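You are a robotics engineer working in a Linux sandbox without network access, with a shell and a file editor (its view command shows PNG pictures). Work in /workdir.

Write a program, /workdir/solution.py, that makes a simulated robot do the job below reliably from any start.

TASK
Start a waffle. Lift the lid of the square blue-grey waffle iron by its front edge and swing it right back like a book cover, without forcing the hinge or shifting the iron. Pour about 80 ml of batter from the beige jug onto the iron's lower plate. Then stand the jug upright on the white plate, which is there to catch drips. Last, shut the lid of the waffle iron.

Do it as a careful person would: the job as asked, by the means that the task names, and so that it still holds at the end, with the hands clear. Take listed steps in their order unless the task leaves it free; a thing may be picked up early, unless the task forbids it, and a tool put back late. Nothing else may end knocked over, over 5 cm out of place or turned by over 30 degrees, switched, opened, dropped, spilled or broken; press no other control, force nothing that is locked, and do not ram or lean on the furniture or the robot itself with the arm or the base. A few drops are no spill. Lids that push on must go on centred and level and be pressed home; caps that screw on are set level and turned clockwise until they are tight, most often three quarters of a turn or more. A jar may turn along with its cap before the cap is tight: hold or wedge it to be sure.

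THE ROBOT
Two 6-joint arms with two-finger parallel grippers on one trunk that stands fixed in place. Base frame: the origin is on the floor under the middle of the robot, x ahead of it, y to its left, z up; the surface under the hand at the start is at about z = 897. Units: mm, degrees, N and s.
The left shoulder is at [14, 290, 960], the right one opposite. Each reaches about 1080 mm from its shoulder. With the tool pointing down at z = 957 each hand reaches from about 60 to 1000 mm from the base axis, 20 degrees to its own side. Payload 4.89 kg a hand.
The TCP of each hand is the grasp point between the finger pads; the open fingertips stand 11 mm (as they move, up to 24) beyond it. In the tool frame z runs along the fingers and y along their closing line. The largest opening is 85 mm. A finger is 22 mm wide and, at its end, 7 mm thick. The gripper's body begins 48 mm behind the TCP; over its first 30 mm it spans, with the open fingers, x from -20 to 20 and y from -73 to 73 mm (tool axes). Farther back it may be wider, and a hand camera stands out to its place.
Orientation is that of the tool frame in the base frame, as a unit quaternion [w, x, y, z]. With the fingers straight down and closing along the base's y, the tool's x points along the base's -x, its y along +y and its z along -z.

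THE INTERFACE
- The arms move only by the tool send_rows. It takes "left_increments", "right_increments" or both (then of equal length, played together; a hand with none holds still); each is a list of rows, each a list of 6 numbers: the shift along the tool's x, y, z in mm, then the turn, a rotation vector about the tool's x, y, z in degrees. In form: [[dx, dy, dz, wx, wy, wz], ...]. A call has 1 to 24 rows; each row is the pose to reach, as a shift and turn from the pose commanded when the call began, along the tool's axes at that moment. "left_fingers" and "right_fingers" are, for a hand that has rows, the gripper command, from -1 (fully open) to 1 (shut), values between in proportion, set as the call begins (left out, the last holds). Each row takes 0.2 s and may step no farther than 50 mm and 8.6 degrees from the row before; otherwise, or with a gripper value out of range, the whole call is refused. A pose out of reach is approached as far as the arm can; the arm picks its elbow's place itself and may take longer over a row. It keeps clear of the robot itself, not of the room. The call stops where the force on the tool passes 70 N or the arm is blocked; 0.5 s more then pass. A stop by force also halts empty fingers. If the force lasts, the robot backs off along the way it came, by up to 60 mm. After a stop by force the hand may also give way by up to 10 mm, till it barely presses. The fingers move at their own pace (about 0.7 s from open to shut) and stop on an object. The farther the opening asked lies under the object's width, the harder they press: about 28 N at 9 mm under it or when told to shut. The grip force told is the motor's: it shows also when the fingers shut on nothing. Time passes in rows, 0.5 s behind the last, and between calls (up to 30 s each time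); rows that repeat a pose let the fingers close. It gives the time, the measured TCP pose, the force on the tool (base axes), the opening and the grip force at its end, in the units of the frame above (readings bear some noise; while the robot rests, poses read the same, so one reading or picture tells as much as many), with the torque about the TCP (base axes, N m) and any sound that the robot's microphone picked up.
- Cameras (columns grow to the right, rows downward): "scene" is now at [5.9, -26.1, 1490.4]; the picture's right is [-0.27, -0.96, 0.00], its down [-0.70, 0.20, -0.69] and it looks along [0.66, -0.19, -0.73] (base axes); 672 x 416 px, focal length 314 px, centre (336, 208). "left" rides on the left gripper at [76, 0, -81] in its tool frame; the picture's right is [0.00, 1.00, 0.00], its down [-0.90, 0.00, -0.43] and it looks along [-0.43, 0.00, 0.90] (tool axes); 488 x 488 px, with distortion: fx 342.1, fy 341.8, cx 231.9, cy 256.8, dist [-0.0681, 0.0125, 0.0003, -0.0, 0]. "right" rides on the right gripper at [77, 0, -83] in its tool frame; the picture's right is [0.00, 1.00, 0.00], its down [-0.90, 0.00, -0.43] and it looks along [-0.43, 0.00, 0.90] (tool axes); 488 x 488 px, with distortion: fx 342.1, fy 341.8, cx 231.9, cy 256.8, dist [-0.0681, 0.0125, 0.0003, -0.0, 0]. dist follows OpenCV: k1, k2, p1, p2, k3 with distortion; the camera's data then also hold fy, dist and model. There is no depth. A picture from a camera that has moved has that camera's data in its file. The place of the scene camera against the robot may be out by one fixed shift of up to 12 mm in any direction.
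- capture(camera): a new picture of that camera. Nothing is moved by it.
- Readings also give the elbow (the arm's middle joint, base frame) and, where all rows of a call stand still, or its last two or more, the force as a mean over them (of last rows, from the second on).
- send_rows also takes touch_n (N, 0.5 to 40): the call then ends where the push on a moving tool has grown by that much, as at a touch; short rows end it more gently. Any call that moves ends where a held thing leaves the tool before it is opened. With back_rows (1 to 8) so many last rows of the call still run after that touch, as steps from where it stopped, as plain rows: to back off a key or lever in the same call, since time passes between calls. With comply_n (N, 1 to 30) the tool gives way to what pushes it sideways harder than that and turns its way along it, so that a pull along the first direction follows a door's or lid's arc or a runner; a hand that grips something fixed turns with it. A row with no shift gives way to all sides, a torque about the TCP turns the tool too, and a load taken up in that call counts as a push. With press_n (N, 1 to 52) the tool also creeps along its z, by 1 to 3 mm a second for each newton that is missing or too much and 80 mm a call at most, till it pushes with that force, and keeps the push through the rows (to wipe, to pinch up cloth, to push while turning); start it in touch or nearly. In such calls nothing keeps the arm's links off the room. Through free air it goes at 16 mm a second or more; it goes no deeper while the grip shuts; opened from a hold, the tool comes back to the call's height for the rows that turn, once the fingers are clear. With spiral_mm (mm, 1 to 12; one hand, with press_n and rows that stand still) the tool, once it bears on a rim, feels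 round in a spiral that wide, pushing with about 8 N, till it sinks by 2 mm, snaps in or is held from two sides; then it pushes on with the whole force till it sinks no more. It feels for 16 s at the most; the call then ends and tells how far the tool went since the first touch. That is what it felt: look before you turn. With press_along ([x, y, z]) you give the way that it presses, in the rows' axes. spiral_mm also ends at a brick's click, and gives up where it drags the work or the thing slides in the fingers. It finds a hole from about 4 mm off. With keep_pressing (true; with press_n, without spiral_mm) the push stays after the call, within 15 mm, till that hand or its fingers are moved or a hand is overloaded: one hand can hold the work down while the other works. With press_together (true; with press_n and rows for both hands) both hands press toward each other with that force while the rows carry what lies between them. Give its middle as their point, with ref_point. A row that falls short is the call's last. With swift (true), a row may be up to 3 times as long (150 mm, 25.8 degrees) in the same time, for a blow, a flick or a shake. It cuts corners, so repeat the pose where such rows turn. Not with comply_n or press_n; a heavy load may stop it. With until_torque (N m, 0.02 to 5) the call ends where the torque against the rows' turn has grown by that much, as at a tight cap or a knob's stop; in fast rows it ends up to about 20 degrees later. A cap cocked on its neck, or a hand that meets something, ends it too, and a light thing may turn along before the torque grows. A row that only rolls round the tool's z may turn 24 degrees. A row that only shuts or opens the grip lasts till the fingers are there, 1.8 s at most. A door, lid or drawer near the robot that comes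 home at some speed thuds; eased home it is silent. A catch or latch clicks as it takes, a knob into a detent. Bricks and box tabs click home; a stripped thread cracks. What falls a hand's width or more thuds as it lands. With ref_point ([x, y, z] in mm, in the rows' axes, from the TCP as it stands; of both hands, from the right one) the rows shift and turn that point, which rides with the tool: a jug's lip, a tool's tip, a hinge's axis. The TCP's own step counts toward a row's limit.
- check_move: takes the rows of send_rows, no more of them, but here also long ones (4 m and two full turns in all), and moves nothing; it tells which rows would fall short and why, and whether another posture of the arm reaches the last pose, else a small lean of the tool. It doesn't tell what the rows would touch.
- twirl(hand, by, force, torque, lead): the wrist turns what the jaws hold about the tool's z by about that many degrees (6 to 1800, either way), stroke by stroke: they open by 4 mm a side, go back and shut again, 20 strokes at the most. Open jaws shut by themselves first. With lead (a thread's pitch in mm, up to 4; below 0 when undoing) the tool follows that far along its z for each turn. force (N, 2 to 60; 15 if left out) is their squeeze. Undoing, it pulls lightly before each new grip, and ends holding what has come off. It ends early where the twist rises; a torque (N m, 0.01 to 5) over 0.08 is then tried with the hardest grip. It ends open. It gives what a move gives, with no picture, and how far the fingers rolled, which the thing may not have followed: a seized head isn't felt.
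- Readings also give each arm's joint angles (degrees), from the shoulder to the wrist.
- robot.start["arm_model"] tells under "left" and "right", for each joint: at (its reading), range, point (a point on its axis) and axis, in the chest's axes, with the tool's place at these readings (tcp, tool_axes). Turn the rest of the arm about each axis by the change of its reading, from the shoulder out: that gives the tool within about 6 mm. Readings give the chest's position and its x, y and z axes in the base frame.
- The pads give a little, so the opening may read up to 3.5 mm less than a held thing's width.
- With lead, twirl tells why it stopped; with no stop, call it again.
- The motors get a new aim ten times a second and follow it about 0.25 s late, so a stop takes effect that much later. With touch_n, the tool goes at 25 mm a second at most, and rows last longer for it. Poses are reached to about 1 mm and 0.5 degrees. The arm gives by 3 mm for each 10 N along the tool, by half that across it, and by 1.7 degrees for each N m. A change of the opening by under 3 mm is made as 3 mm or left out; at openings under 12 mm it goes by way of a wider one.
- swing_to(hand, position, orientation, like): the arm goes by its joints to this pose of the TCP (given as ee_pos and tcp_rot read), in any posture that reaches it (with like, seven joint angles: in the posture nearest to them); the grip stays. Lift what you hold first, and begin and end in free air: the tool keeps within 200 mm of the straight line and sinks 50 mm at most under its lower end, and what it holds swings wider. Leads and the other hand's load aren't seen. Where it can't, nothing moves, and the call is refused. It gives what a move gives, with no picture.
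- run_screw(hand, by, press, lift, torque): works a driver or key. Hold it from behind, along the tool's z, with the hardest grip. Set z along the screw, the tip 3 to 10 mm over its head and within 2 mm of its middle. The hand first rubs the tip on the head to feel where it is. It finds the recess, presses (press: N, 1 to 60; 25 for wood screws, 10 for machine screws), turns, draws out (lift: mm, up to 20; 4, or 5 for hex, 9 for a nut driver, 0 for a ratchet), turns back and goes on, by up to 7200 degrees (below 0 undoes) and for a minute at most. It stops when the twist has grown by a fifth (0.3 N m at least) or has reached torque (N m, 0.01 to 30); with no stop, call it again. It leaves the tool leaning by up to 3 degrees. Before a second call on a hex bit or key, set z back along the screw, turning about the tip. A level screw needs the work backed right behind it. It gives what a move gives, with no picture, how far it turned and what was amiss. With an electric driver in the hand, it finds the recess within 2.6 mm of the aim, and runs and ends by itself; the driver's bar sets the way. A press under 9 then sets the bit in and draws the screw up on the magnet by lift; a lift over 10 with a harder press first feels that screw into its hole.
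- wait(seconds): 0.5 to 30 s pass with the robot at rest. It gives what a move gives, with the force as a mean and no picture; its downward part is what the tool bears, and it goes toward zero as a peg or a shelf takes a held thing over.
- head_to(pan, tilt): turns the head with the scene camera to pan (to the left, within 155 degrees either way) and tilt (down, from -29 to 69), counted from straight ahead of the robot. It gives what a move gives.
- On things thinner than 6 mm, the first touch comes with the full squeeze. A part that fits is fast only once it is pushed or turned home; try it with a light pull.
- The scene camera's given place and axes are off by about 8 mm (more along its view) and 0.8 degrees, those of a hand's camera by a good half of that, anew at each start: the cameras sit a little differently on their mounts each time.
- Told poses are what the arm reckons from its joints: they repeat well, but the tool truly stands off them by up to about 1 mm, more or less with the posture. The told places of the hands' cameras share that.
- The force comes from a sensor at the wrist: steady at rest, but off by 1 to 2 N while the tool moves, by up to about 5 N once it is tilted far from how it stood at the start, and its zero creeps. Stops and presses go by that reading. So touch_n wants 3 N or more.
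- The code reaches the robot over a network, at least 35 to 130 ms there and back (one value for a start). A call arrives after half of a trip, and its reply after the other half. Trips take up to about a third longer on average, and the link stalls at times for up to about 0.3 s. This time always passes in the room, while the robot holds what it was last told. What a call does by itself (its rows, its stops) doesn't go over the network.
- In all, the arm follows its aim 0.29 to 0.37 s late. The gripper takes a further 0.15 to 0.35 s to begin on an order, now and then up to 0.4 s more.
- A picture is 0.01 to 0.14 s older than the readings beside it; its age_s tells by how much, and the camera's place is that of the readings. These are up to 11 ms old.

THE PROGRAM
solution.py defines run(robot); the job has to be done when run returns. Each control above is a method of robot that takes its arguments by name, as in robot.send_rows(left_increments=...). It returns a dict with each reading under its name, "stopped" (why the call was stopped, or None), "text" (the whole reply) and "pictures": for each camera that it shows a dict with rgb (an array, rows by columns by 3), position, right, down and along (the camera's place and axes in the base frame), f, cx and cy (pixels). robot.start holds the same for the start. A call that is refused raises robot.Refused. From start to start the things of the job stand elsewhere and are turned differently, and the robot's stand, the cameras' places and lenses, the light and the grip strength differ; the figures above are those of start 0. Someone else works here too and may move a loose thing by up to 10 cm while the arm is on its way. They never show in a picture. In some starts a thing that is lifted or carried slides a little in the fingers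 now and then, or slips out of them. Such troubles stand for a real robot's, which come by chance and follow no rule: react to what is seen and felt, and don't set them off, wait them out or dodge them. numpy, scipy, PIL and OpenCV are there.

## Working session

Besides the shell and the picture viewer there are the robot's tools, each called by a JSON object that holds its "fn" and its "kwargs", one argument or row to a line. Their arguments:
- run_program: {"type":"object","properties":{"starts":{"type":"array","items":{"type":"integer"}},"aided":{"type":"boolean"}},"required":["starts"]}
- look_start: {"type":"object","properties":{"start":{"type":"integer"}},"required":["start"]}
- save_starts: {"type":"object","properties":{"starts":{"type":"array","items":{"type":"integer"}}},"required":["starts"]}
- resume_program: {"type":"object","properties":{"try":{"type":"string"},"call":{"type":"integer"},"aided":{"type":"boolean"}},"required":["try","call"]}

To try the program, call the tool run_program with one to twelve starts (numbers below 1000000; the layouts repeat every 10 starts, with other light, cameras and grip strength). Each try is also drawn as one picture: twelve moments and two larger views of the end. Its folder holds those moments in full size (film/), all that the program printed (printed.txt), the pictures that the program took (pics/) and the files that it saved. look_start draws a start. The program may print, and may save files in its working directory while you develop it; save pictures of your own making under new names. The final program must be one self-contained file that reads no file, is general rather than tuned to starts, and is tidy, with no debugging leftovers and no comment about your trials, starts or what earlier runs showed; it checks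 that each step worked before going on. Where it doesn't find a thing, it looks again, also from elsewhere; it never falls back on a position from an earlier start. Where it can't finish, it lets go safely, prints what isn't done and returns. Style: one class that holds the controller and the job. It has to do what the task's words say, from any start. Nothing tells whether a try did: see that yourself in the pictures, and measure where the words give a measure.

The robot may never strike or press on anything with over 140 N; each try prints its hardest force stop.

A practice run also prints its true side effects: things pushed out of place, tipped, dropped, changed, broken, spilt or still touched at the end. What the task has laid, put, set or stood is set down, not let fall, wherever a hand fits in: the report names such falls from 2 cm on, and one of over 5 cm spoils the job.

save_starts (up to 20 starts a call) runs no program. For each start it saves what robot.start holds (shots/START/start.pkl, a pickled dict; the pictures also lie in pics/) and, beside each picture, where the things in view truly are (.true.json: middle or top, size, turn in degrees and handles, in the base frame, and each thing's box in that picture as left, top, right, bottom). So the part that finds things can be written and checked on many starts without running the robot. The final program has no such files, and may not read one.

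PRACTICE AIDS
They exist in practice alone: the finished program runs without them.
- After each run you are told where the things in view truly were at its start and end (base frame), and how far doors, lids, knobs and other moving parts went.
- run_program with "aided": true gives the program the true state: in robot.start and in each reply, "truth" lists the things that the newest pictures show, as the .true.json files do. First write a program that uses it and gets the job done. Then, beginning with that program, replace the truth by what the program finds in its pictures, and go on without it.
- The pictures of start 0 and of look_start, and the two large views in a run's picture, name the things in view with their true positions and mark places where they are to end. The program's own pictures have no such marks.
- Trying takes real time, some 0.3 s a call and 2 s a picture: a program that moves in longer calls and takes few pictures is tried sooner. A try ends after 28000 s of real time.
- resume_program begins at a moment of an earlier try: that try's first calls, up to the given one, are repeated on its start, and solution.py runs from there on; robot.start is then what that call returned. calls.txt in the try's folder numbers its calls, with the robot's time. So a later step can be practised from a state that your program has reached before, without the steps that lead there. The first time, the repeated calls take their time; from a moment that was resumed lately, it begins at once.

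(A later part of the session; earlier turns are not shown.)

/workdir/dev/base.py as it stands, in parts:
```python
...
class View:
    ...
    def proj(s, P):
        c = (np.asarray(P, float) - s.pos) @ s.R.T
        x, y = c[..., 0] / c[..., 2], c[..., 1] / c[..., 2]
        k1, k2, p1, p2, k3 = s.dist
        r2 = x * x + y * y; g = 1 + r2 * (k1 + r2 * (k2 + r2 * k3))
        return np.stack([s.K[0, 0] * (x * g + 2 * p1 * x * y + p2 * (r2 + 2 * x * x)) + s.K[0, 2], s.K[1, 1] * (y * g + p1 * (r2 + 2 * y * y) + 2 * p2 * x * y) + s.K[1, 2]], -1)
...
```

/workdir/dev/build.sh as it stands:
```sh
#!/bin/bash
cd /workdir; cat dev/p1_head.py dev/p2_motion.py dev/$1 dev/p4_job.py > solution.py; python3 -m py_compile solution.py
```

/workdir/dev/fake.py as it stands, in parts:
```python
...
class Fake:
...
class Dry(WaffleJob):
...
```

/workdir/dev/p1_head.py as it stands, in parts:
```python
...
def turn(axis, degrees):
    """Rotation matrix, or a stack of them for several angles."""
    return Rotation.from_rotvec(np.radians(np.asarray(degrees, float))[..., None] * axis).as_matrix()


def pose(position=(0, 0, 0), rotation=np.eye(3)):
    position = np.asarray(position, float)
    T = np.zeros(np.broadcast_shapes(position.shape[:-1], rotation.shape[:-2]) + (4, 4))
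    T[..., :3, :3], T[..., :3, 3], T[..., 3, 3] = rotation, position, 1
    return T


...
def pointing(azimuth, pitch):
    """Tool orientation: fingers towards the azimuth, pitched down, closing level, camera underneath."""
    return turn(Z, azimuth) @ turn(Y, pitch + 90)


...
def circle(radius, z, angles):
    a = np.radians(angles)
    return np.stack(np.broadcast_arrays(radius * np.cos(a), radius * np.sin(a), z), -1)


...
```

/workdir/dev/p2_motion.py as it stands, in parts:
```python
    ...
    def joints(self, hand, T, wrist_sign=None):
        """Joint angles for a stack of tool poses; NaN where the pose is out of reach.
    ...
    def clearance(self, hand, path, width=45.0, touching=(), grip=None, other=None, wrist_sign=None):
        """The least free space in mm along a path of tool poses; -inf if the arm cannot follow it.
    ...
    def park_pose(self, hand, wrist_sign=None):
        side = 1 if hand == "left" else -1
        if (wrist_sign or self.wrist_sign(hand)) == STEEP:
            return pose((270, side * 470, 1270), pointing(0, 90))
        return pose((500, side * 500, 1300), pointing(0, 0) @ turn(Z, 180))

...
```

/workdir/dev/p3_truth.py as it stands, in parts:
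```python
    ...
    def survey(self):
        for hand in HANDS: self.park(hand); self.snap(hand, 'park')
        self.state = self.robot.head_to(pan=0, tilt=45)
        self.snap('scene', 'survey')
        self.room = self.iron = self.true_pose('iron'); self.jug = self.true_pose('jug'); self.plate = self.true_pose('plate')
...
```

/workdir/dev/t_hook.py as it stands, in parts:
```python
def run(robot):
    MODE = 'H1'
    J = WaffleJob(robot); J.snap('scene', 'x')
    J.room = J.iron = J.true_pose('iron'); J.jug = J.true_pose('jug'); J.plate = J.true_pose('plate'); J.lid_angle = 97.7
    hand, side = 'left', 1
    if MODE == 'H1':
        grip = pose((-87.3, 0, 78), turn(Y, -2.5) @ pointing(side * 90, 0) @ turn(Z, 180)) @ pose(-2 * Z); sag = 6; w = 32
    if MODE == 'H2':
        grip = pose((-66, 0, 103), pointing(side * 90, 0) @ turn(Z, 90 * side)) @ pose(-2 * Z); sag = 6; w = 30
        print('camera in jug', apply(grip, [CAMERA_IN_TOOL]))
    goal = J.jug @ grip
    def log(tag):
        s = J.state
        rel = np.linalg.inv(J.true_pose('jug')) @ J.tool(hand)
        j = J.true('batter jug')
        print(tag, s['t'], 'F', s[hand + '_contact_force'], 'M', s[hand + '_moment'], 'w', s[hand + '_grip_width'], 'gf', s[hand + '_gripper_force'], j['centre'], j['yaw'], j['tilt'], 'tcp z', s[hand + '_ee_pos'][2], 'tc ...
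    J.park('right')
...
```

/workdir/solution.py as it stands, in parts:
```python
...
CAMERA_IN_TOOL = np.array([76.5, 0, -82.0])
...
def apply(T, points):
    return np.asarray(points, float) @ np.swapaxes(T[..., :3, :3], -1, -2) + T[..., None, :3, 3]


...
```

```bash
cd /workdir; cat dev/dbg.py; cat > dev/k3.py <<'E'
import sys; sys.path.insert(0,'/workdir/dev'); sys.path.insert(0,'/workdir')
from fake import *
for n in (7,9):
  J=Dry(Fake(n)); J.survey()
  for h,s in (('left',1),('right',-1)):
    for p in [(270,470),(300,560),(330,600),(300,650),(350,520),(250,680)]:
        T=pose((p[0],s*p[1],1270),pointing(0,90)); print(n,h,p,J.joints(h,T[None],1).round(),round(J.clearance(h,T,85,wrist_sign=1)))
    for p,az in [((500,500),0),((500,600),20),((450,620),30),((520,520),20),((560,520),0)]:
        T=pose((p[0],s*p[1],1300),pointing(s*az,0)@turn(Z,180)); print(n,h,p,az,J.joints(h,T[None],-1).round(),round(J.clearance(h,T,85,wrist_sign=-1)))
E
python3 dev/k3.py
```

```text
import sys; sys.path.insert(0,'/workdir/dev')
from fake import *
def why(J,hand,path,width,touching=(),grip=None,other=None):
    path=np.reshape(path,(-1,4,4)); q=J.joints(hand,path)
    bad=~((q>JOINT_RANGE[:,0])&(q<JOINT_RANGE[:,1]))
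    if bad.any():
        i,j=np.argwhere(bad)[0]; return f'row{i} q{j+1}={q[i,j]:.0f}'
    parts=J.bodies(hand,path,width)
    if grip is not None: parts['jug']=J.jug_spheres(path@np.linalg.inv(grip))
    out=[]
    for part,sp in parts.items():
        for name,sol in J.solids().items():
            if part=='jug' and name=='jug' or part in('fingers','jug') and name in touching or part=='hand' and name in touching and name in('jug','lid'): continue
            out.append((round(min(J.solid_distance(s,*sp) for s in sol)),part,name))
    return round(J.clearance(hand,path,width,touching,grip,other)),sorted(out)[:2]
if __name__=='__main__':
  for n in (2,4,6):
    J=Dry(Fake(n)); J.survey(); J.lid_angle=100
    for side in (1,-1):
      for hand in HANDS:
        g=J.loop_grip(side,15,42); T=J.jug@g; b=T@pose(-65*Z); o=J.park_pose(J.other(hand))
        print(n,side,hand,why(J,hand,[b,T],32,('jug',),None,o))
        if n==4:
          for az in range(-60,61,30): print('      ',az,why(J,hand,J.pour_path(g,az,np.linspace(0,85,7)),12,('iron',),g,o))
7 left (270, 470) [[-52. -37.  94.  57.  90. -52.]] -37
7 left (300, 560) [[-59. -29.  92.  63.  90. -59.]] 5
7 left (330, 600) [[-58. -22.  89.  66.  90. -58.]] 41
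7 left (300, 650) [[-68. -21.  88.  66.  90. -68.]] 57
7 left (350, 520) [[-45. -25.  90.  65.  90. -45.]] 28
7 left (250, 680) [[-78. -23.  89.  66.  90. -78.]] 72
7 left (500, 500) 0 [[-61. -31. 110. -11. -29.   0.]] -6
7 left (500, 600) 20 [[-60. -27. 108.  -9. -50.   0.]] 14
7 left (450, 620) 30 [[-67. -34. 111. -13. -53.   0.]] -21
7 left (520, 520) 20 [[-39. -27. 108.  -9. -71.   0.]] 21
7 left (560, 520) 0 [[-50. -20. 104.  -6. -40.   0.]] 50
7 right (270, 470) [[-52. -37.  94.  57.  90. -52.]] -37
7 right (300, 560) [[-59. -29.  92.  63.  90. -59.]] 5
7 right (330, 600) [[-58. -22.  89.  66.  90. -58.]] 41
7 right (300, 650) [[-68. -21.  88.  66.  90. -68.]] 57
7 right (350, 520) [[-45. -25.  90.  65.  90. -45.]] 28
7 right (250, 680) [[-78. -23.  89.  66.  90. -78.]] 72
7 right (500, 500) 0 [[-61. -31. 110. -11. -29.   0.]] -6
7 right (500, 600) 20 [[-60. -27. 108.  -9. -50.   0.]] 14
7 right (450, 620) 30 [[-67. -34. 111. -13. -53.   0.]] -21
7 right (520, 520) 20 [[-39. -27. 108.  -9. -71.  -0.]] 21
7 right (560, 520) 0 [[-50. -20. 104.  -6. -40.   0.]] 50
9 left (270, 470) [[-52. -37.  94.  57.  90. -52.]] -37
9 left (300, 560) [[-59. -29.  92.  63.  90. -59.]] 5
9 left (330, 600) [[-58. -22.  89.  66.  90. -58.]] 41
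9 left (300, 650) [[-68. -21.  88.  66.  90. -68.]] 57
9 left (350, 520) [[-45. -25.  90.  65.  90. -45.]] 28
9 left (250, 680) [[-78. -23.  89.  66.  90. -78.]] 72
9 left (500, 500) 0 [[-61. -31. 110. -11. -29.   0.]] -6
9 left (500, 600) 20 [[-60. -27. 108.  -9. -50.   0.]] 14
9 left (450, 620) 30 [[-67. -34. 111. -13. -53.   0.]] -21
9 left (520, 520) 20 [[-39. -27. 108.  -9. -71.   0.]] 21
9 left (560, 520) 0 [[-50. -20. 104.  -6. -40.   0.]] 50
9 right (270, 470) [[-52. -37.  94.  57.  90. -52.]] -37
9 right (300, 560) [[-59. -29.  92.  63.  90. -59.]] 5
9 right (330, 600) [[-58. -22.  89.  66.  90. -58.]] 41
9 right (300, 650) [[-68. -21.  88.  66.  90. -68.]] 57
9 right (350, 520) [[-45. -25.  90.  65.  90. -45.]] 28
9 right (250, 680) [[-78. -23.  89.  66.  90. -78.]] 72
9 right (500, 500) 0 [[-61. -31. 110. -11. -29.   0.]] -6
9 right (500, 600) 20 [[-60. -27. 108.  -9. -50.   0.]] 14
9 right (450, 620) 30 [[-67. -34. 111. -13. -53.   0.]] -21
9 right (520, 520) 20 [[-39. -27. 108.  -9. -71.  -0.]] 21
9 right (560, 520) 0 [[-50. -20. 104.  -6. -40.   0.]] 50
```

```bash
cd /workdir; sed -i 's/return pose((270, side \* 470, 1270), pointing(0, 90))/return pose((320, side * 620, 1270), pointing(0, 90))/; s/return pose((500, side \* 500, 1300), pointing(0, 0) @ turn(Z, 180))/return pose((545, side * 540, 1300), pointing(side * 5, 0) @ turn(Z, 180))/' dev/p2_motion.py; dev/build.sh p3_truth.py; cat dev/t_hook.py >> solution.py
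```

```text
(no output)
```

{"fn": "resume_program", "kwargs": {
  "try": "011_start9",
  "call": 38,
  "aided": true
}}

```text
start 9: the program ran to its end; ended at 115 s after 21 calls; force stops 0; side effects: batter jug is still touched; picture: runs/014_start9/film.png
truly, at the start (base frame, mm): waffle iron lid middle [766.0, 100.0, 979.0], turned to -0.0 degrees (shut 0.0, open 100.0); batter jug middle [501.0, -47.0, 957.0], turned -130.0 degrees; waffle iron middle [761.0, 100.0, 929.0], turned -90.0 degrees; side plate middle [516.0, 246.0, 908.0], turned 5.0 degrees; citrus press ram middle [770.0, -230.0, 1161.0], slid to -0.0 (shut 0.0, open 70.0)
truly, at the end (base frame, mm): waffle iron lid middle [896.0, 100.0, 1069.0], turned to 97.7 degrees (shut 0.0, open 100.0); batter jug middle [497.0, -42.0, 1047.0], turned -134.0 degrees; waffle iron middle [761.0, 100.0, 929.0], turned -90.0 degrees; side plate middle [516.0, 246.0, 908.0], turned 5.0 degrees; citrus press ram middle [770.0, -230.0, 1161.0], slid to -0.0 (shut 0.0, open 70.0); citrus press middle [790.0, -230.0, 1069.0], turned -90.0 degrees; tableware top drawer middle [671.0, 125.0, 737.0], slid to 0.0 (shut 0.0, open 440.0); soda bottle cap middle [710.0, -635.0, 1110.0], turned 90.0 degrees
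truly, parts that move: waffle iron lid turns from 0 (shut) to 100 (open) degrees: -0 at the start, -0 to 97.7 on the way, 97.7 at the end; citrus press ram slides from 0 (shut) to 70 (open) mm: -0 at the start, -0 to -0 on the way, -0 at the end; waffle iron switch turns from -25 (shut) to 25 (open) degrees: -25 at the start, -25 to -25 on the way, -25 at the end; citrus press lever turns from 0 (shut) to 90 (open) degrees: -0 at the start, -0 to -0 on the way, -0 at the end; sandwich press lid turns from 0 (shut) to 100 (open) degrees: -0 at the start, -0 to -0 on the way, -0 at the end; tableware top drawer slides from 0 (shut) to 440 (open) mm: 0 at the start, 0 to 0 on the way, 0 at the end
t: 92.7
left_ee_pos: [544.6, 540.4, 1299.5]
left_tcp_rot: [-0.029, 0.707, 0.029, 0.706]
left_contact_force: [0.1, -5.2, 1.3]
left_moment: [-0.11, 0.22, 0.84]
left_grip_width: 85.0
left_gripper_force: 0.0
left_joint angles: [-53.0, -22.4, 0.0, 105.5, -7.0, -41.8, -0.1]
left_elbow: [-32.0, 286.0, 1353.1]
right_ee_pos: [320.1, -620.3, 1270.0]
right_tcp_rot: [-0.001, 0.0, 1.0, 0.001]
right_contact_force: [0.2, 0.4, 0.0]
right_moment: [-0.04, 0.02, 0.0]
right_grip_width: 85.0
right_gripper_force: 0.1
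right_joint angles: [-61.6, -21.9, 0.0, 88.2, 66.2, 90.1, -61.7]
right_elbow: [-8.9, -277.1, 1353.9
[[ 21.  15. 123.  49. -71.   3.]] 33.0
start 100.8 F [-2.0, -2.7, 0.7] M [-0.15, 0.1, 0.61] w 32.0 gf 0.0 [502.0, -48.0, 957.0] -132.0 0 tcp z 974.8 tcp in jug [-87.  -6.  78.] None
shut 102.6 F [-2.3, -5.7, 0.7] M [-0.18, 0.2, 0.77] w 12.5 gf 27.0 [502.0, -48.0, 957.0] -132.0 0 tcp z 974.9 tcp in jug [-87.  -6.  78.] None
0 103.8 F [-1.4, -4.6, -5.3] M [0.17, -0.2, 0.74] w 12.9 gf 26.9 [504.0, -47.0, 960.0] -131.0 1 tcp z 979.4 tcp in jug [-86.  -5.  78.] None
2 104.9 F [-0.6, -4.5, -4.8] M [0.22, -0.16, 0.67] w 12.9 gf 26.5 [503.0, -48.0, 970.0] -131.0 1 tcp z 986.5 tcp in jug [-87.  -5.  75.] None
4 106.0 F [-1.0, -4.8, -5.1] M [0.21, -0.2, 0.73] w 12.9 gf 26.7 [503.0, -48.0, 977.0] -131.0 3 tcp z 991.2 tcp in jug [-88.  -5.  71.] None
6 107.1 F [-1.0, -4.8, -5.0] M [0.19, -0.21, 0.71] w 12.1 gf 27.0 [498.0, -43.0, 994.0] -133.0 3 tcp z 1006.6 tcp in jug [-87.  -1.  69.] None
8 108.2 F [-1.0, -4.6, -5.3] M [0.16, -0.24, 0.7] w 12.1 gf 26.9 [498.0, -43.0, 1017.0] -133.0 3 tcp z 1029.8 tcp in jug [-88.  -0.  69.] None
10 109.4 F [-1.1, -4.5, -5.4] M [0.15, -0.26, 0.69] w 11.7 gf 27.0 [497.0, -42.0, 1038.0] -134.0 6 tcp z 1050.3 tcp in jug [-88.  -0.  65.] None
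12 110.5 F [-1.0, -4.6, -5.1] M [0.17, -0.23, 0.68] w 11.7 gf 26.9 [497.0, -42.0, 1047.0] -134.0 6 tcp z 1058.9 tcp in jug [-88.  -0.  65.] None
wait 112.1 F [-1.0, -4.7, -5.3] M [0.16, -0.24, 0.7] w 11.7 gf 26.8 [497.0, -42.0, 1047.0] -134.0 6 tcp z 1058.8 tcp in jug [-88.  -0.  65.] None
wait 113.7 F [-1.0, -4.7, -5.2] M [0.16, -0.23, 0.69] w 11.7 gf 26.4 [497.0, -42.0, 1047.0] -134.0 6 tcp z 1058.9 tcp in jug [-88.  -0.  65.] None
wait 115.2 F [-1.1, -4.5, -4.8] M [0.2, -0.2, 0.69] w 11.7 gf 26.8 [497.0, -42.0, 1047.0] -134.0 6 tcp z 1058.9 tcp in jug [-88.  -0.  65.] None
```

```bash
cd /workdir; python3 - <<'E'
import pickle,cv2,numpy as np,glob
ims=[]
for f in sorted(glob.glob('runs/014_start9/0[234]*.pkl')):
    d=pickle.load(open(f,'rb')); print(f,[t for t in d['truth'] if t['name']=='batter jug'])
    ims.append(d['pic']['rgb'][:,:,::-1])
cv2.imwrite('dev/v.png',np.hstack(ims))
E
```

```text
runs/014_start9/02_pre.pkl [{'name': 'batter jug', 'centre': [501.0, -47.0, 957.0], 'size': [146.0, 104.0, 120.0], 'yaw': -130.0, 'tilt': 0, 'foot_top_z': [897.0, 1017.0]}]
runs/014_start9/03_shut.pkl [{'name': 'batter jug', 'centre': [502.0, -48.0, 957.0], 'size': [146.0, 104.0, 120.0], 'yaw': -132.0, 'tilt': 0, 'foot_top_z': [897.0, 1017.0]}]
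runs/014_start9/04_held.pkl [{'name': 'batter jug', 'centre': [497.0, -42.0, 1047.0], 'size': [146.0, 104.0, 120.0], 'yaw': -134.0, 'tilt': 6, 'foot_top_z': [980.0, 1114.0]}]
```

View /workdir/dev/v.png

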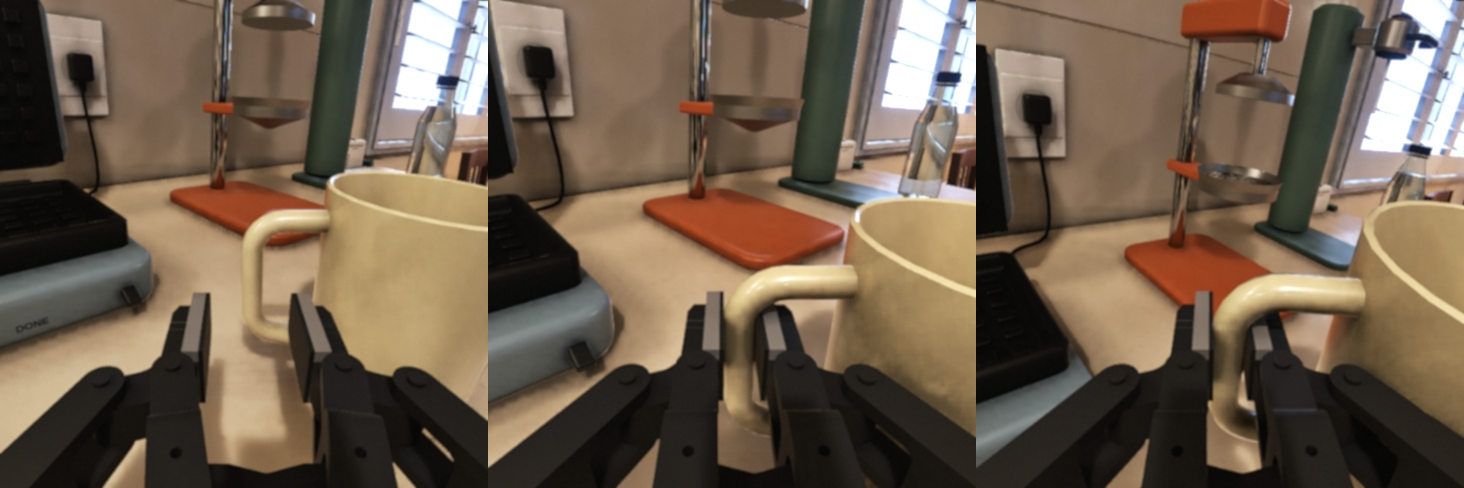

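View /workdir/runs/014_start9/film.png

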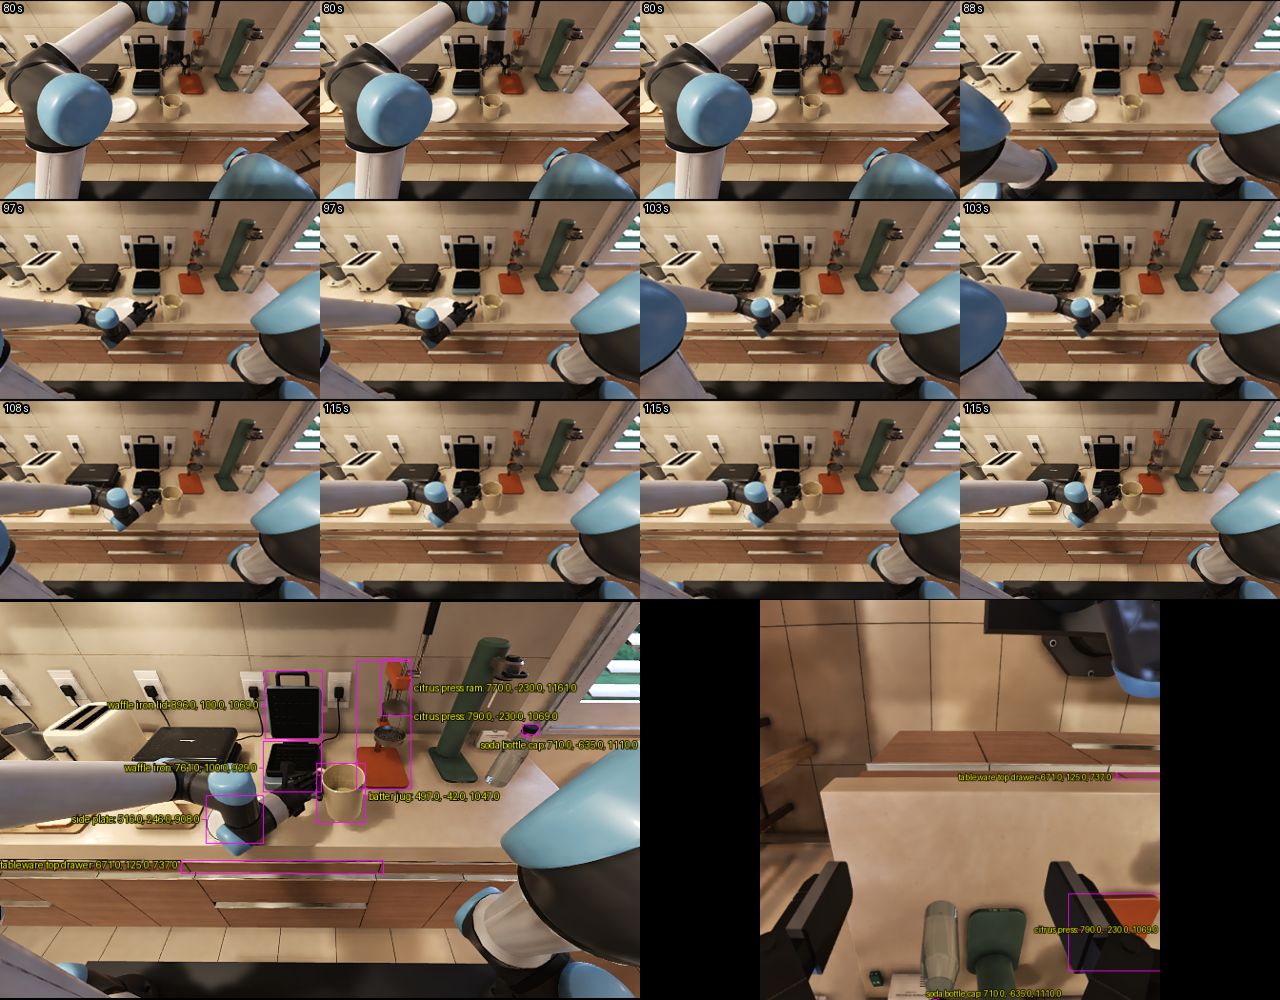

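```bash
cd /workdir; sed -i "s/MODE = 'H1'/MODE = 'H2'/; s/sag = 6; w = 30/sag = 0; w = 28/" dev/t_hook.py; dev/build.sh p3_truth.py; cat dev/t_hook.py >> solution.py; python3 - <<'E'
import sys; sys.path.insert(0,'/workdir')
from solution import *
for side in (1,-1):
  for r in (90,-90):
    g=pose((-66, 0, 103), pointing(side * 90, 0) @ turn(Z, r)); print(side,r,apply(g,[CAMERA_IN_TOOL]))
E
```

```text
1 90 [[-142.5  -82.   103. ]]
1 -90 [[ 10.5 -82.  103. ]]
-1 90 [[ 10.5  82.  103. ]]
-1 -90 [[-142.5   82.   103. ]]
```

{"fn": "resume_program", "kwargs": {
  "try": "014_start9",
  "call": 43,
  "aided": true
}}

```text
start 9: the program ran to its end; ended at 116 s after 17 calls; force stops 0; side effects: batter jug is still touched; picture: runs/015_start9/film.png
truly, at the start (base frame, mm): waffle iron lid middle [766.0, 100.0, 979.0], turned to -0.0 degrees (shut 0.0, open 100.0); batter jug middle [501.0, -47.0, 957.0], turned -130.0 degrees; waffle iron middle [761.0, 100.0, 929.0], turned -90.0 degrees; side plate middle [516.0, 246.0, 908.0], turned 5.0 degrees; citrus press ram middle [770.0, -230.0, 1161.0], slid to -0.0 (shut 0.0, open 70.0)
truly, at the end (base frame, mm): waffle iron lid middle [896.0, 100.0, 1069.0], turned to 97.7 degrees (shut 0.0, open 100.0); batter jug middle [505.0, -41.0, 1036.0], turned -130.0 degrees; waffle iron middle [761.0, 100.0, 929.0], turned -90.0 degrees; side plate middle [516.0, 246.0, 908.0], turned 5.0 degrees; citrus press ram middle [770.0, -230.0, 1161.0], slid to -0.0 (shut 0.0, open 70.0); citrus press middle [790.0, -230.0, 1069.0], turned -90.0 degrees; tableware top drawer middle [671.0, 125.0, 737.0], slid to 0.0 (shut 0.0, open 440.0); soda bottle cap middle [710.0, -635.0, 1110.0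], turned 90.0 degrees
truly, parts that move: waffle iron lid turns from 0 (shut) to 100 (open) degrees: -0 at the start, -0 to 97.7 on the way, 97.7 at the end; citrus press ram slides from 0 (shut) to 70 (open) mm: -0 at the start, -0 to -0 on the way, -0 at the end; waffle iron switch turns from -25 (shut) to 25 (open) degrees: -25 at the start, -25 to -25 on the way, -25 at the end; citrus press lever turns from 0 (shut) to 90 (open) degrees: -0 at the start, -0 to -0 on the way, -0 at the end; sandwich press lid turns from 0 (shut) to 100 (open) degrees: -0 at the start, -0 to -0 on the way, -0 at the end; sandwich press switch turns from -7 (shut) to 7 (open) degrees: -7 at the start, -7 to -7 on the way, -7 at the end; toaster lever slides from 0 (shut) to 76 (open) mm: -0 at the start, -0 to -0 on the way, -0 at the end; toaster browning dial turns from 0 (shut) to 250 (open) degrees: 100 at the start, 100 to 100 on the way, 100 at the end
camera in jug [[-142.5  -84.   103. ]]
t: 92.7
left_ee_pos: [544.6, 540.3, 1299.7]
left_tcp_rot: [-0.029, 0.707, 0.029, 0.707]
left_contact_force: [0.1, -5.2, 1.3]
left_moment: [-0.11, 0.22, 0.84]
left_grip_width: 85.0
left_gripper_force: 0.0
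left_joint angles: [-53.0, -22.4, 0.0, 105.5, -7.0, -41.8, -0.1]
left_elbow: [-31.8, 285.8, 1352.9]
right_ee_pos: [320.2, -620.6, 1269.8]
right_tcp_rot: [-0.001, 0.0, 1.0, 0.001]
right_contact_force: [0.2, 0.4, 0.0]
right_moment: [-0.04, 0.02, 0.0]
right_grip_width: 85.0
right_gripper_force: 0.1
right_joint angles: [-61.6, -21.9, 0.0, 88.2, 66.2, 90.1, -61.7]
right_elbow: [-9.0, -276.9, 1354.0
[[ 24.  13. 122.  45. -74.  90.]] 41.0
start 100.9 F [-1.3, -4.2, 0.5] M [-0.09, 0.12, 0.71] w 28.1 gf 0.0 [501.0, -47.0, 957.0] -130.0 0 tcp z 999.7 tcp in jug [-66.  -2. 103.] None
shut 102.7 F [-2.7, -6.3, 1.9] M [-0.63, 0.53, 0.68] w 14.4 gf 26.7 [501.0, -47.0, 958.0] -130.0 1 tcp z 1000.3 tcp in jug [-66.  -2. 102.] None
0 103.9 F [-2.4, -6.5, -1.0] M [-0.4, 0.3, 0.72] w 13.3 gf 26.8 [502.0, -44.0, 961.0] -130.0 4 tcp z 1005.7 tcp in jug [-66.  -1. 102.] None
2 105.0 F [-1.5, -5.1, -2.3] M [-0.16, 0.15, 0.66] w 12.5 gf 26.9 [504.0, -42.0, 964.0] -130.0 7 tcp z 1011.1 tcp in jug [-66.  -0. 102.] None
4 106.1 F [-0.8, -4.7, -5.2] M [0.06, -0.12, 0.7] w 12.5 gf 26.9 [505.0, -41.0, 968.0] -130.0 8 tcp z 1016.1 tcp in jug [-65.  -1. 102.] None
6 107.3 F [-1.2, -4.6, -5.0] M [0.08, -0.07, 0.71] w 12.5 gf 26.3 [505.0, -41.0, 984.0] -130.0 8 tcp z 1032.2 tcp in jug [-65.  -1. 102.] None
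8 108.4 F [-1.0, -4.5, -5.1] M [0.1, -0.11, 0.69] w 12.5 gf 26.8 [505.0, -41.0, 1007.0] -130.0 8 tcp z 1055.0 tcp in jug [-66.  -1. 102.] None
10 109.6 F [-1.1, -4.4, -5.5] M [0.04, -0.14, 0.69] w 12.5 gf 26.5 [505.0, -41.0, 1028.0] -130.0 8 tcp z 1075.7 tcp in jug [-65.  -1. 102.] None
12 110.7 F [-1.0, -4.6, -5.1] M [0.08, -0.1, 0.69] w 12.5 gf 26.9 [505.0, -41.0, 1036.0] -130.0 8 tcp z 1084.2 tcp in jug [-66.  -1. 102.] None
wait 112.3 F [-1.0, -4.5, -4.9] M [0.09, -0.08, 0.68] w 12.5 gf 27.3 [505.0, -41.0, 1036.0] -130.0 8 tcp z 1084.0 tcp in jug [-66.  -1. 102.] None
wait 113.9 F [-1.0, -4.6, -5.0] M [0.09, -0.09, 0.68] w 12.5 gf 26.6 [505.0, -41.0, 1036.0] -130.0 8 tcp z 1084.0 tcp in jug [-66.  -1. 102.] None
wait 115.4 F [-1.0, -4.4, -5.0] M [0.08, -0.08, 0.67] w 12.5 gf 27.0 [505.0, -41.0, 1036.0] -130.0 8 tcp z 1084.0 tcp in jug [-66.  -1. 102.] None
```

```bash
cd /workdir; tail -24 runs/014_start9/calls.txt | head -8; python3 - <<'E'
import pickle,cv2,numpy as np,glob
ims=[]
for f in sorted(glob.glob('runs/015_start9/0[234]*.pkl')):
    d=pickle.load(open(f,'rb')); print(f,[t for t in d['truth'] if t['name']=='batter jug'])
    ims.append(np.rot90(d['pic']['rgb'][:,:,::-1],-1))
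cv2.imwrite('dev/v.png',np.hstack(ims))
E
```

```text
36 74.0 s send_rows
37 79.5 s send_rows
38 79.6 s capture
39 79.7 s capture
40 82.2 s send_rows
41 87.9 s send_rows
42 89.2 s send_rows
43 92.7 s swing_to
runs/015_start9/02_pre.pkl [{'name': 'batter jug', 'centre': [501.0, -47.0, 957.0], 'size': [146.0, 104.0, 120.0], 'yaw': -130.0, 'tilt': 0, 'foot_top_z': [897.0, 1017.0]}]
runs/015_start9/03_shut.pkl [{'name': 'batter jug', 'centre': [501.0, -47.0, 958.0], 'size': [146.0, 104.0, 120.0], 'yaw': -130.0, 'tilt': 1, 'foot_top_z': [897.0, 1019.0]}]
runs/015_start9/04_held.pkl [{'name': 'batter jug', 'centre': [505.0, -41.0, 1036.0], 'size': [146.0, 104.0, 120.0], 'yaw': -130.0, 'tilt': 8, 'foot_top_z': [967.0, 1105.0]}]
```

View /workdir/dev/v.png

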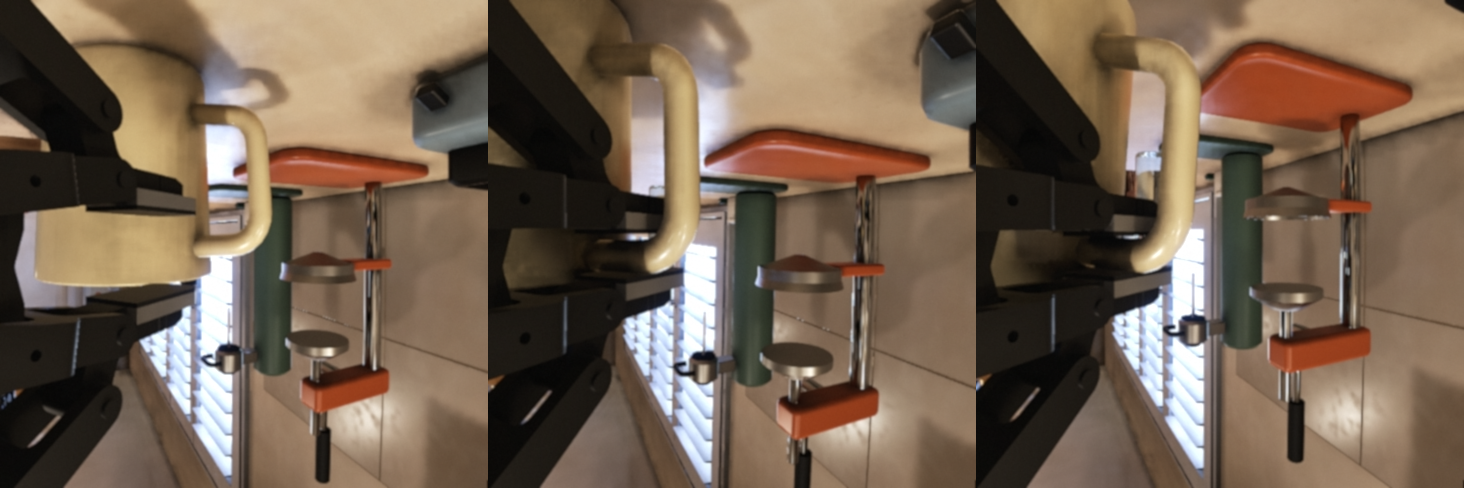

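```bash
cd /workdir; cat > dev/g5.py <<'E'
import sys; sys.path.insert(0,'dev')
from base import *
ims=[]
for f in ['011_start9/01_park','011_start8/02_park','011_start6/07_jugtop']:
    d=pickle.load(open(f'runs/{f}.pkl','rb')); V=View(d['pic']); T=d['tool'][d['cam']]
    print(f, (np.linalg.inv(T)@np.r_[V.pos,1]).round(2), (V.R@T[:3,:3]).round(4).tolist(), V.K.tolist(), V.dist, d['width'])
    im=(255*(d['pic']['rgb'][270:488]/255.)**0.5).astype(np.uint8)[...,::-1]
    im=cv2.resize(im,None,fx=3,fy=3,interpolation=cv2.INTER_CUBIC)
    for s in (1,-1):
        P=np.array([[11,s*42.5,11],[-11,s*42.5,11],[-11,s*42.5,-26],[11,s*42.5,-26],[11,s*49.5,11]])@T[:3,:3].T+T[:3,3]
        for u,v in V.proj(P): cv2.circle(im,(int((u+.5)*3),int((v-270+.5)*3)),2,(0,0,255),-1)
    ims.append(im[:480])
cv2.imwrite('dev/v.png',np.vstack(ims))
E
python3 dev/g5.py
```

```text
011_start9/01_park [ 7.594e+01  5.000e-02 -8.165e+01  1.000e+00] [[0.0001, 1.0, 0.0007], [-0.9023, 0.0004, -0.4311], [-0.4311, -0.0006, 0.9023]] [[342.1, 0.0, 231.9], [0.0, 341.8, 256.8], [0.0, 0.0, 1.0]] [-0.0681  0.0125  0.0003 -0.      0.    ] {'left': 85.0, 'right': 85.0}
011_start8/02_park [ 76.53  -0.15 -83.45   1.  ] [[-0.0011, 1.0, 0.0001], [-0.903, -0.0009, -0.4297], [-0.4297, -0.0007, 0.903]] [[342.1, 0.0, 231.9], [0.0, 341.8, 256.8], [0.0, 0.0, 1.0]] [-0.0681  0.0125  0.0003 -0.      0.    ] {'left': 85.1, 'right': 85.1}
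011_start6/07_jugtop [ 7.664e+01 -1.000e-02 -8.374e+01  1.000e+00] [[0.0001, 1.0, 0.0003], [-0.9026, 0.0002, -0.4304], [-0.4304, -0.0003, 0.9027]] [[342.1, 0.0, 231.9], [0.0, 341.8, 256.8], [0.0, 0.0, 1.0]] [-0.0681  0.0125  0.0003 -0.      0.    ] {'left': 85.0, 'right': 85.0}
```

View /workdir/dev/v.png

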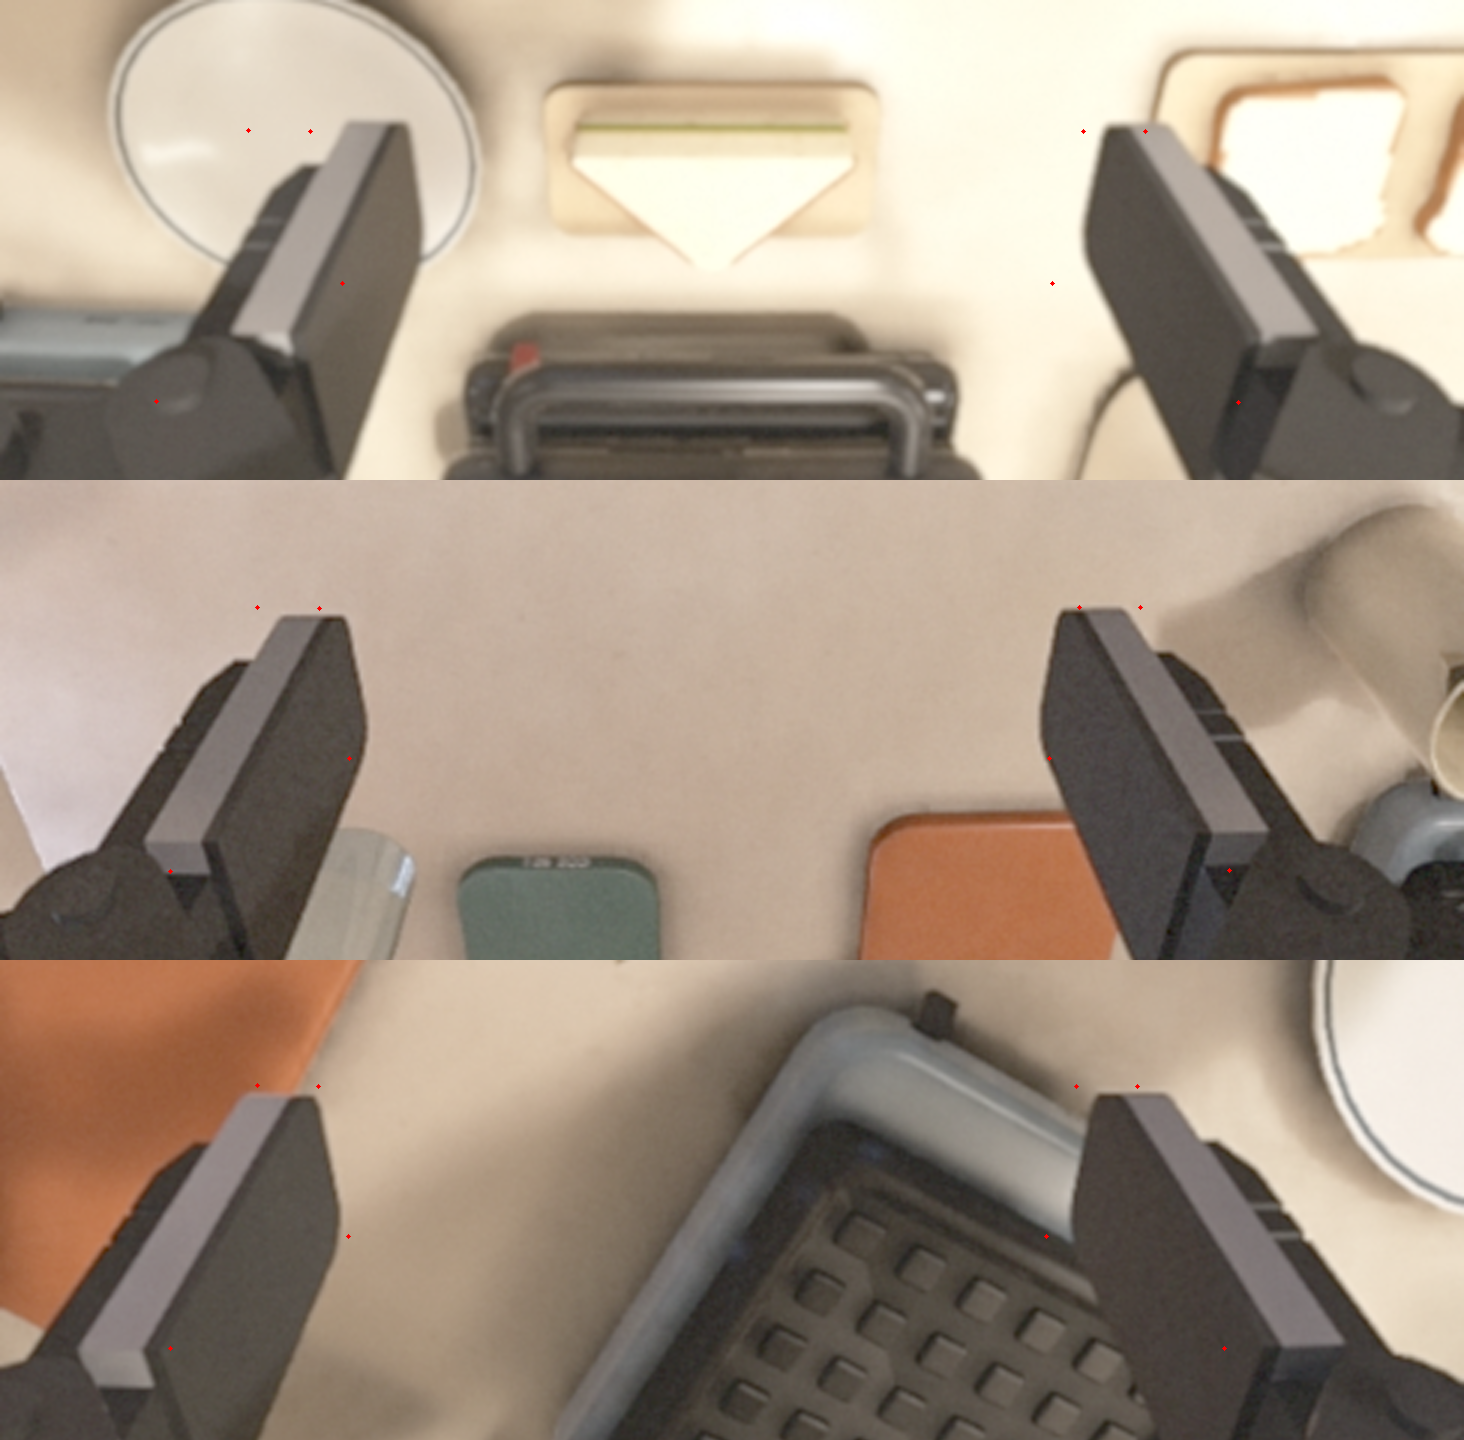

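```bash
cd /workdir; cat > dev/pk.py <<'E'
import sys,pickle,cv2,numpy as np
# usage: pk.py cols scale files...   (! = rotate 180)
cols=int(sys.argv[1]); sc=float(sys.argv[2]); ims=[]
for f in sys.argv[3:]:
    rot=f.endswith('!'); f=f.rstrip('!')
    d=pickle.load(open(f,'rb')); i=d['pic']['rgb'][...,::-1]
    if rot: i=i[::-1,::-1]
    i=cv2.resize(np.ascontiguousarray(i),None,fx=sc,fy=sc,interpolation=cv2.INTER_CUBIC if sc>1 else cv2.INTER_AREA)
    cv2.putText(i,f[5:-4],(3,12),0,0.4,(0,255,255),1); ims.append(i)
H=max(i.shape[0] for i in ims);W=max(i.shape[1] for i in ims)
M=np.zeros(((len(ims)+cols-1)//cols*H,cols*W,3),np.uint8)
for k,i in enumerate(ims): M[k//cols*H:k//cols*H+i.shape[0],k%cols*W:k%cols*W+i.shape[1]]=i
cv2.imwrite('/workdir/dev/v.png',M)
E
python3 dev/pk.py 3 1 runs/011_start{1,3,5}/04_irontop.pkl! runs/011_start{1,3,5}/05_ironpre.pkl runs/011_start{1,3,5}/19_ironpre.pkl
```

```text
(no output)
```

View /workdir/dev/v.png

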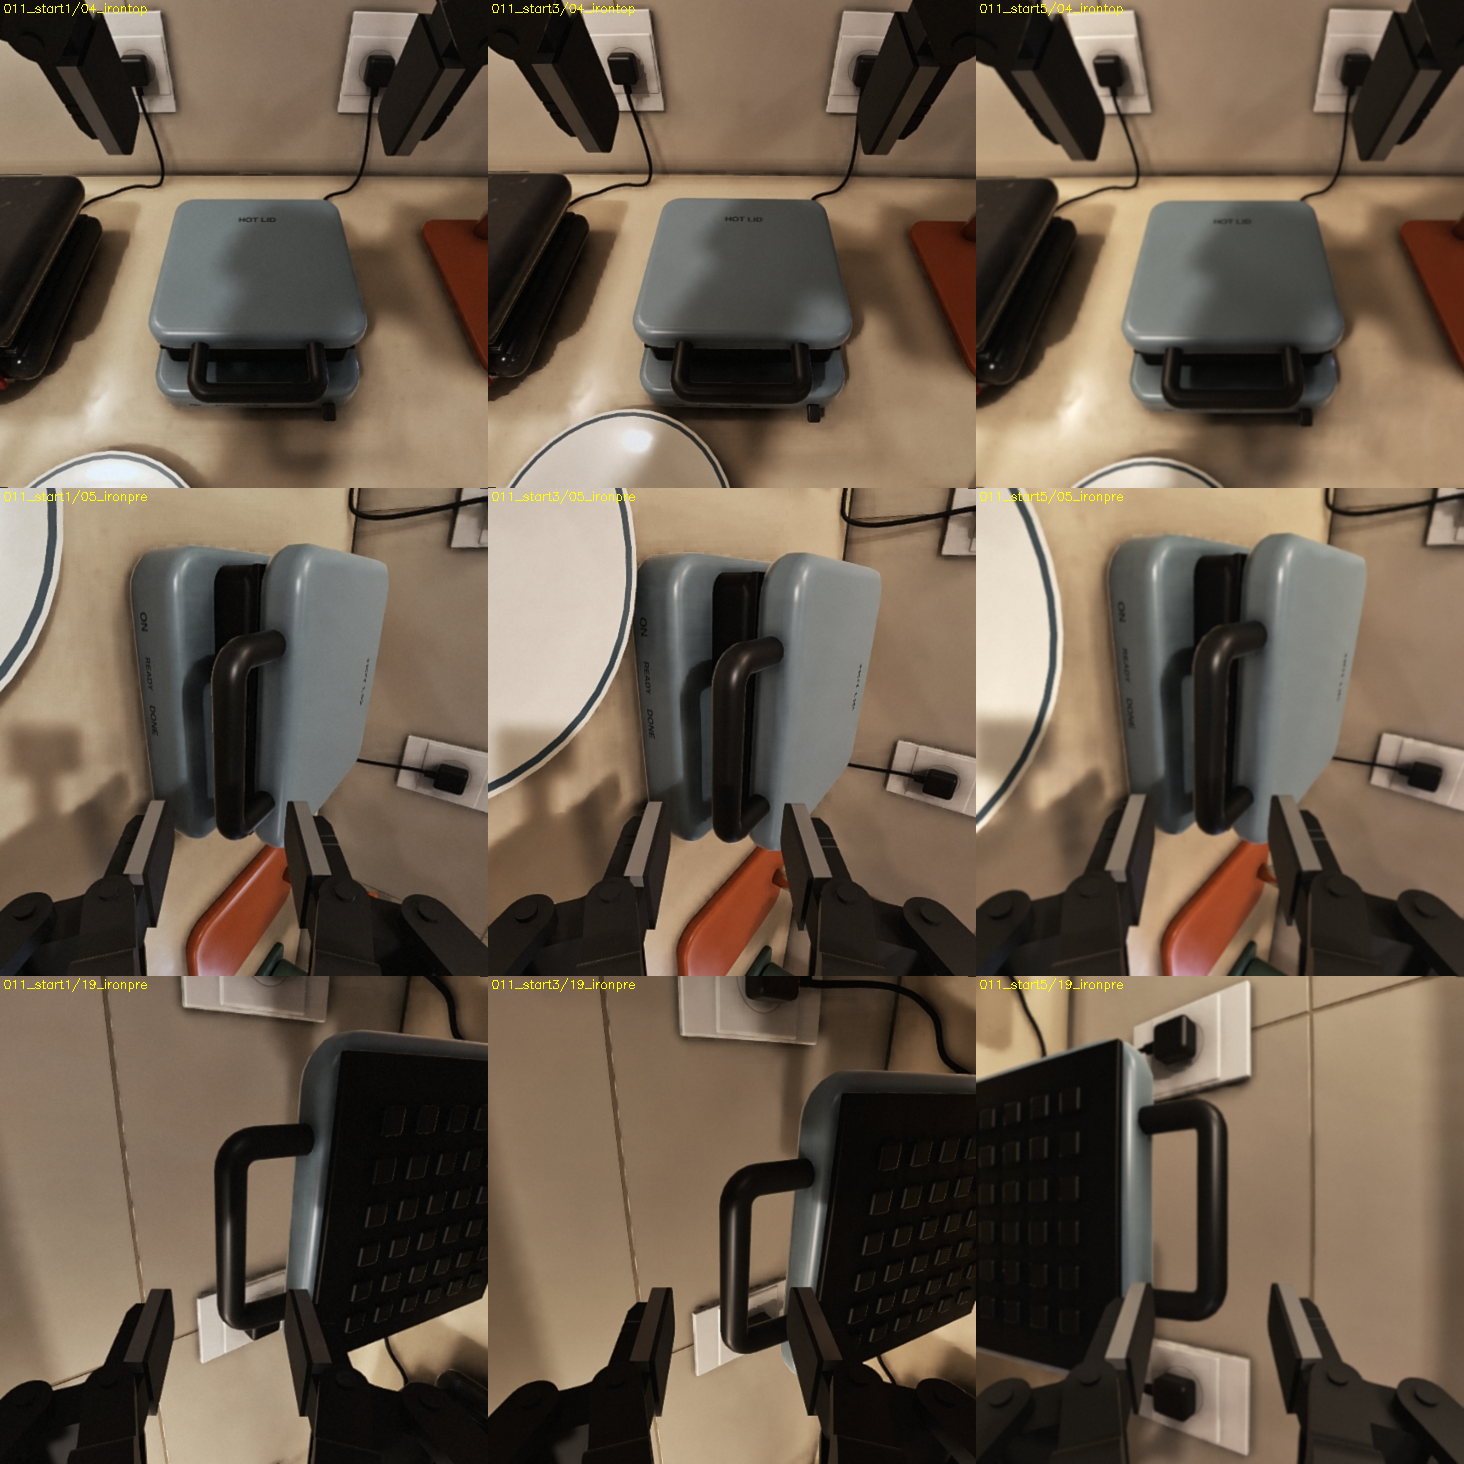

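```bash
cd /workdir; python3 dev/pk.py 2 1.1 runs/011_start{1,5,6,7}/03_survey.pkl runs/011_start7/15_platescene.pkl runs/011_start5/16_placed.pkl; cp dev/v.png dev/v1.png; python3 dev/pk.py 3 1 runs/011_start{1,5,7}/07_jugtop.pkl runs/011_start{1,5,7}/13_level.pkl runs/011_start{1,5,7}/18_pan.pkl!
```

```text
(no output)
```

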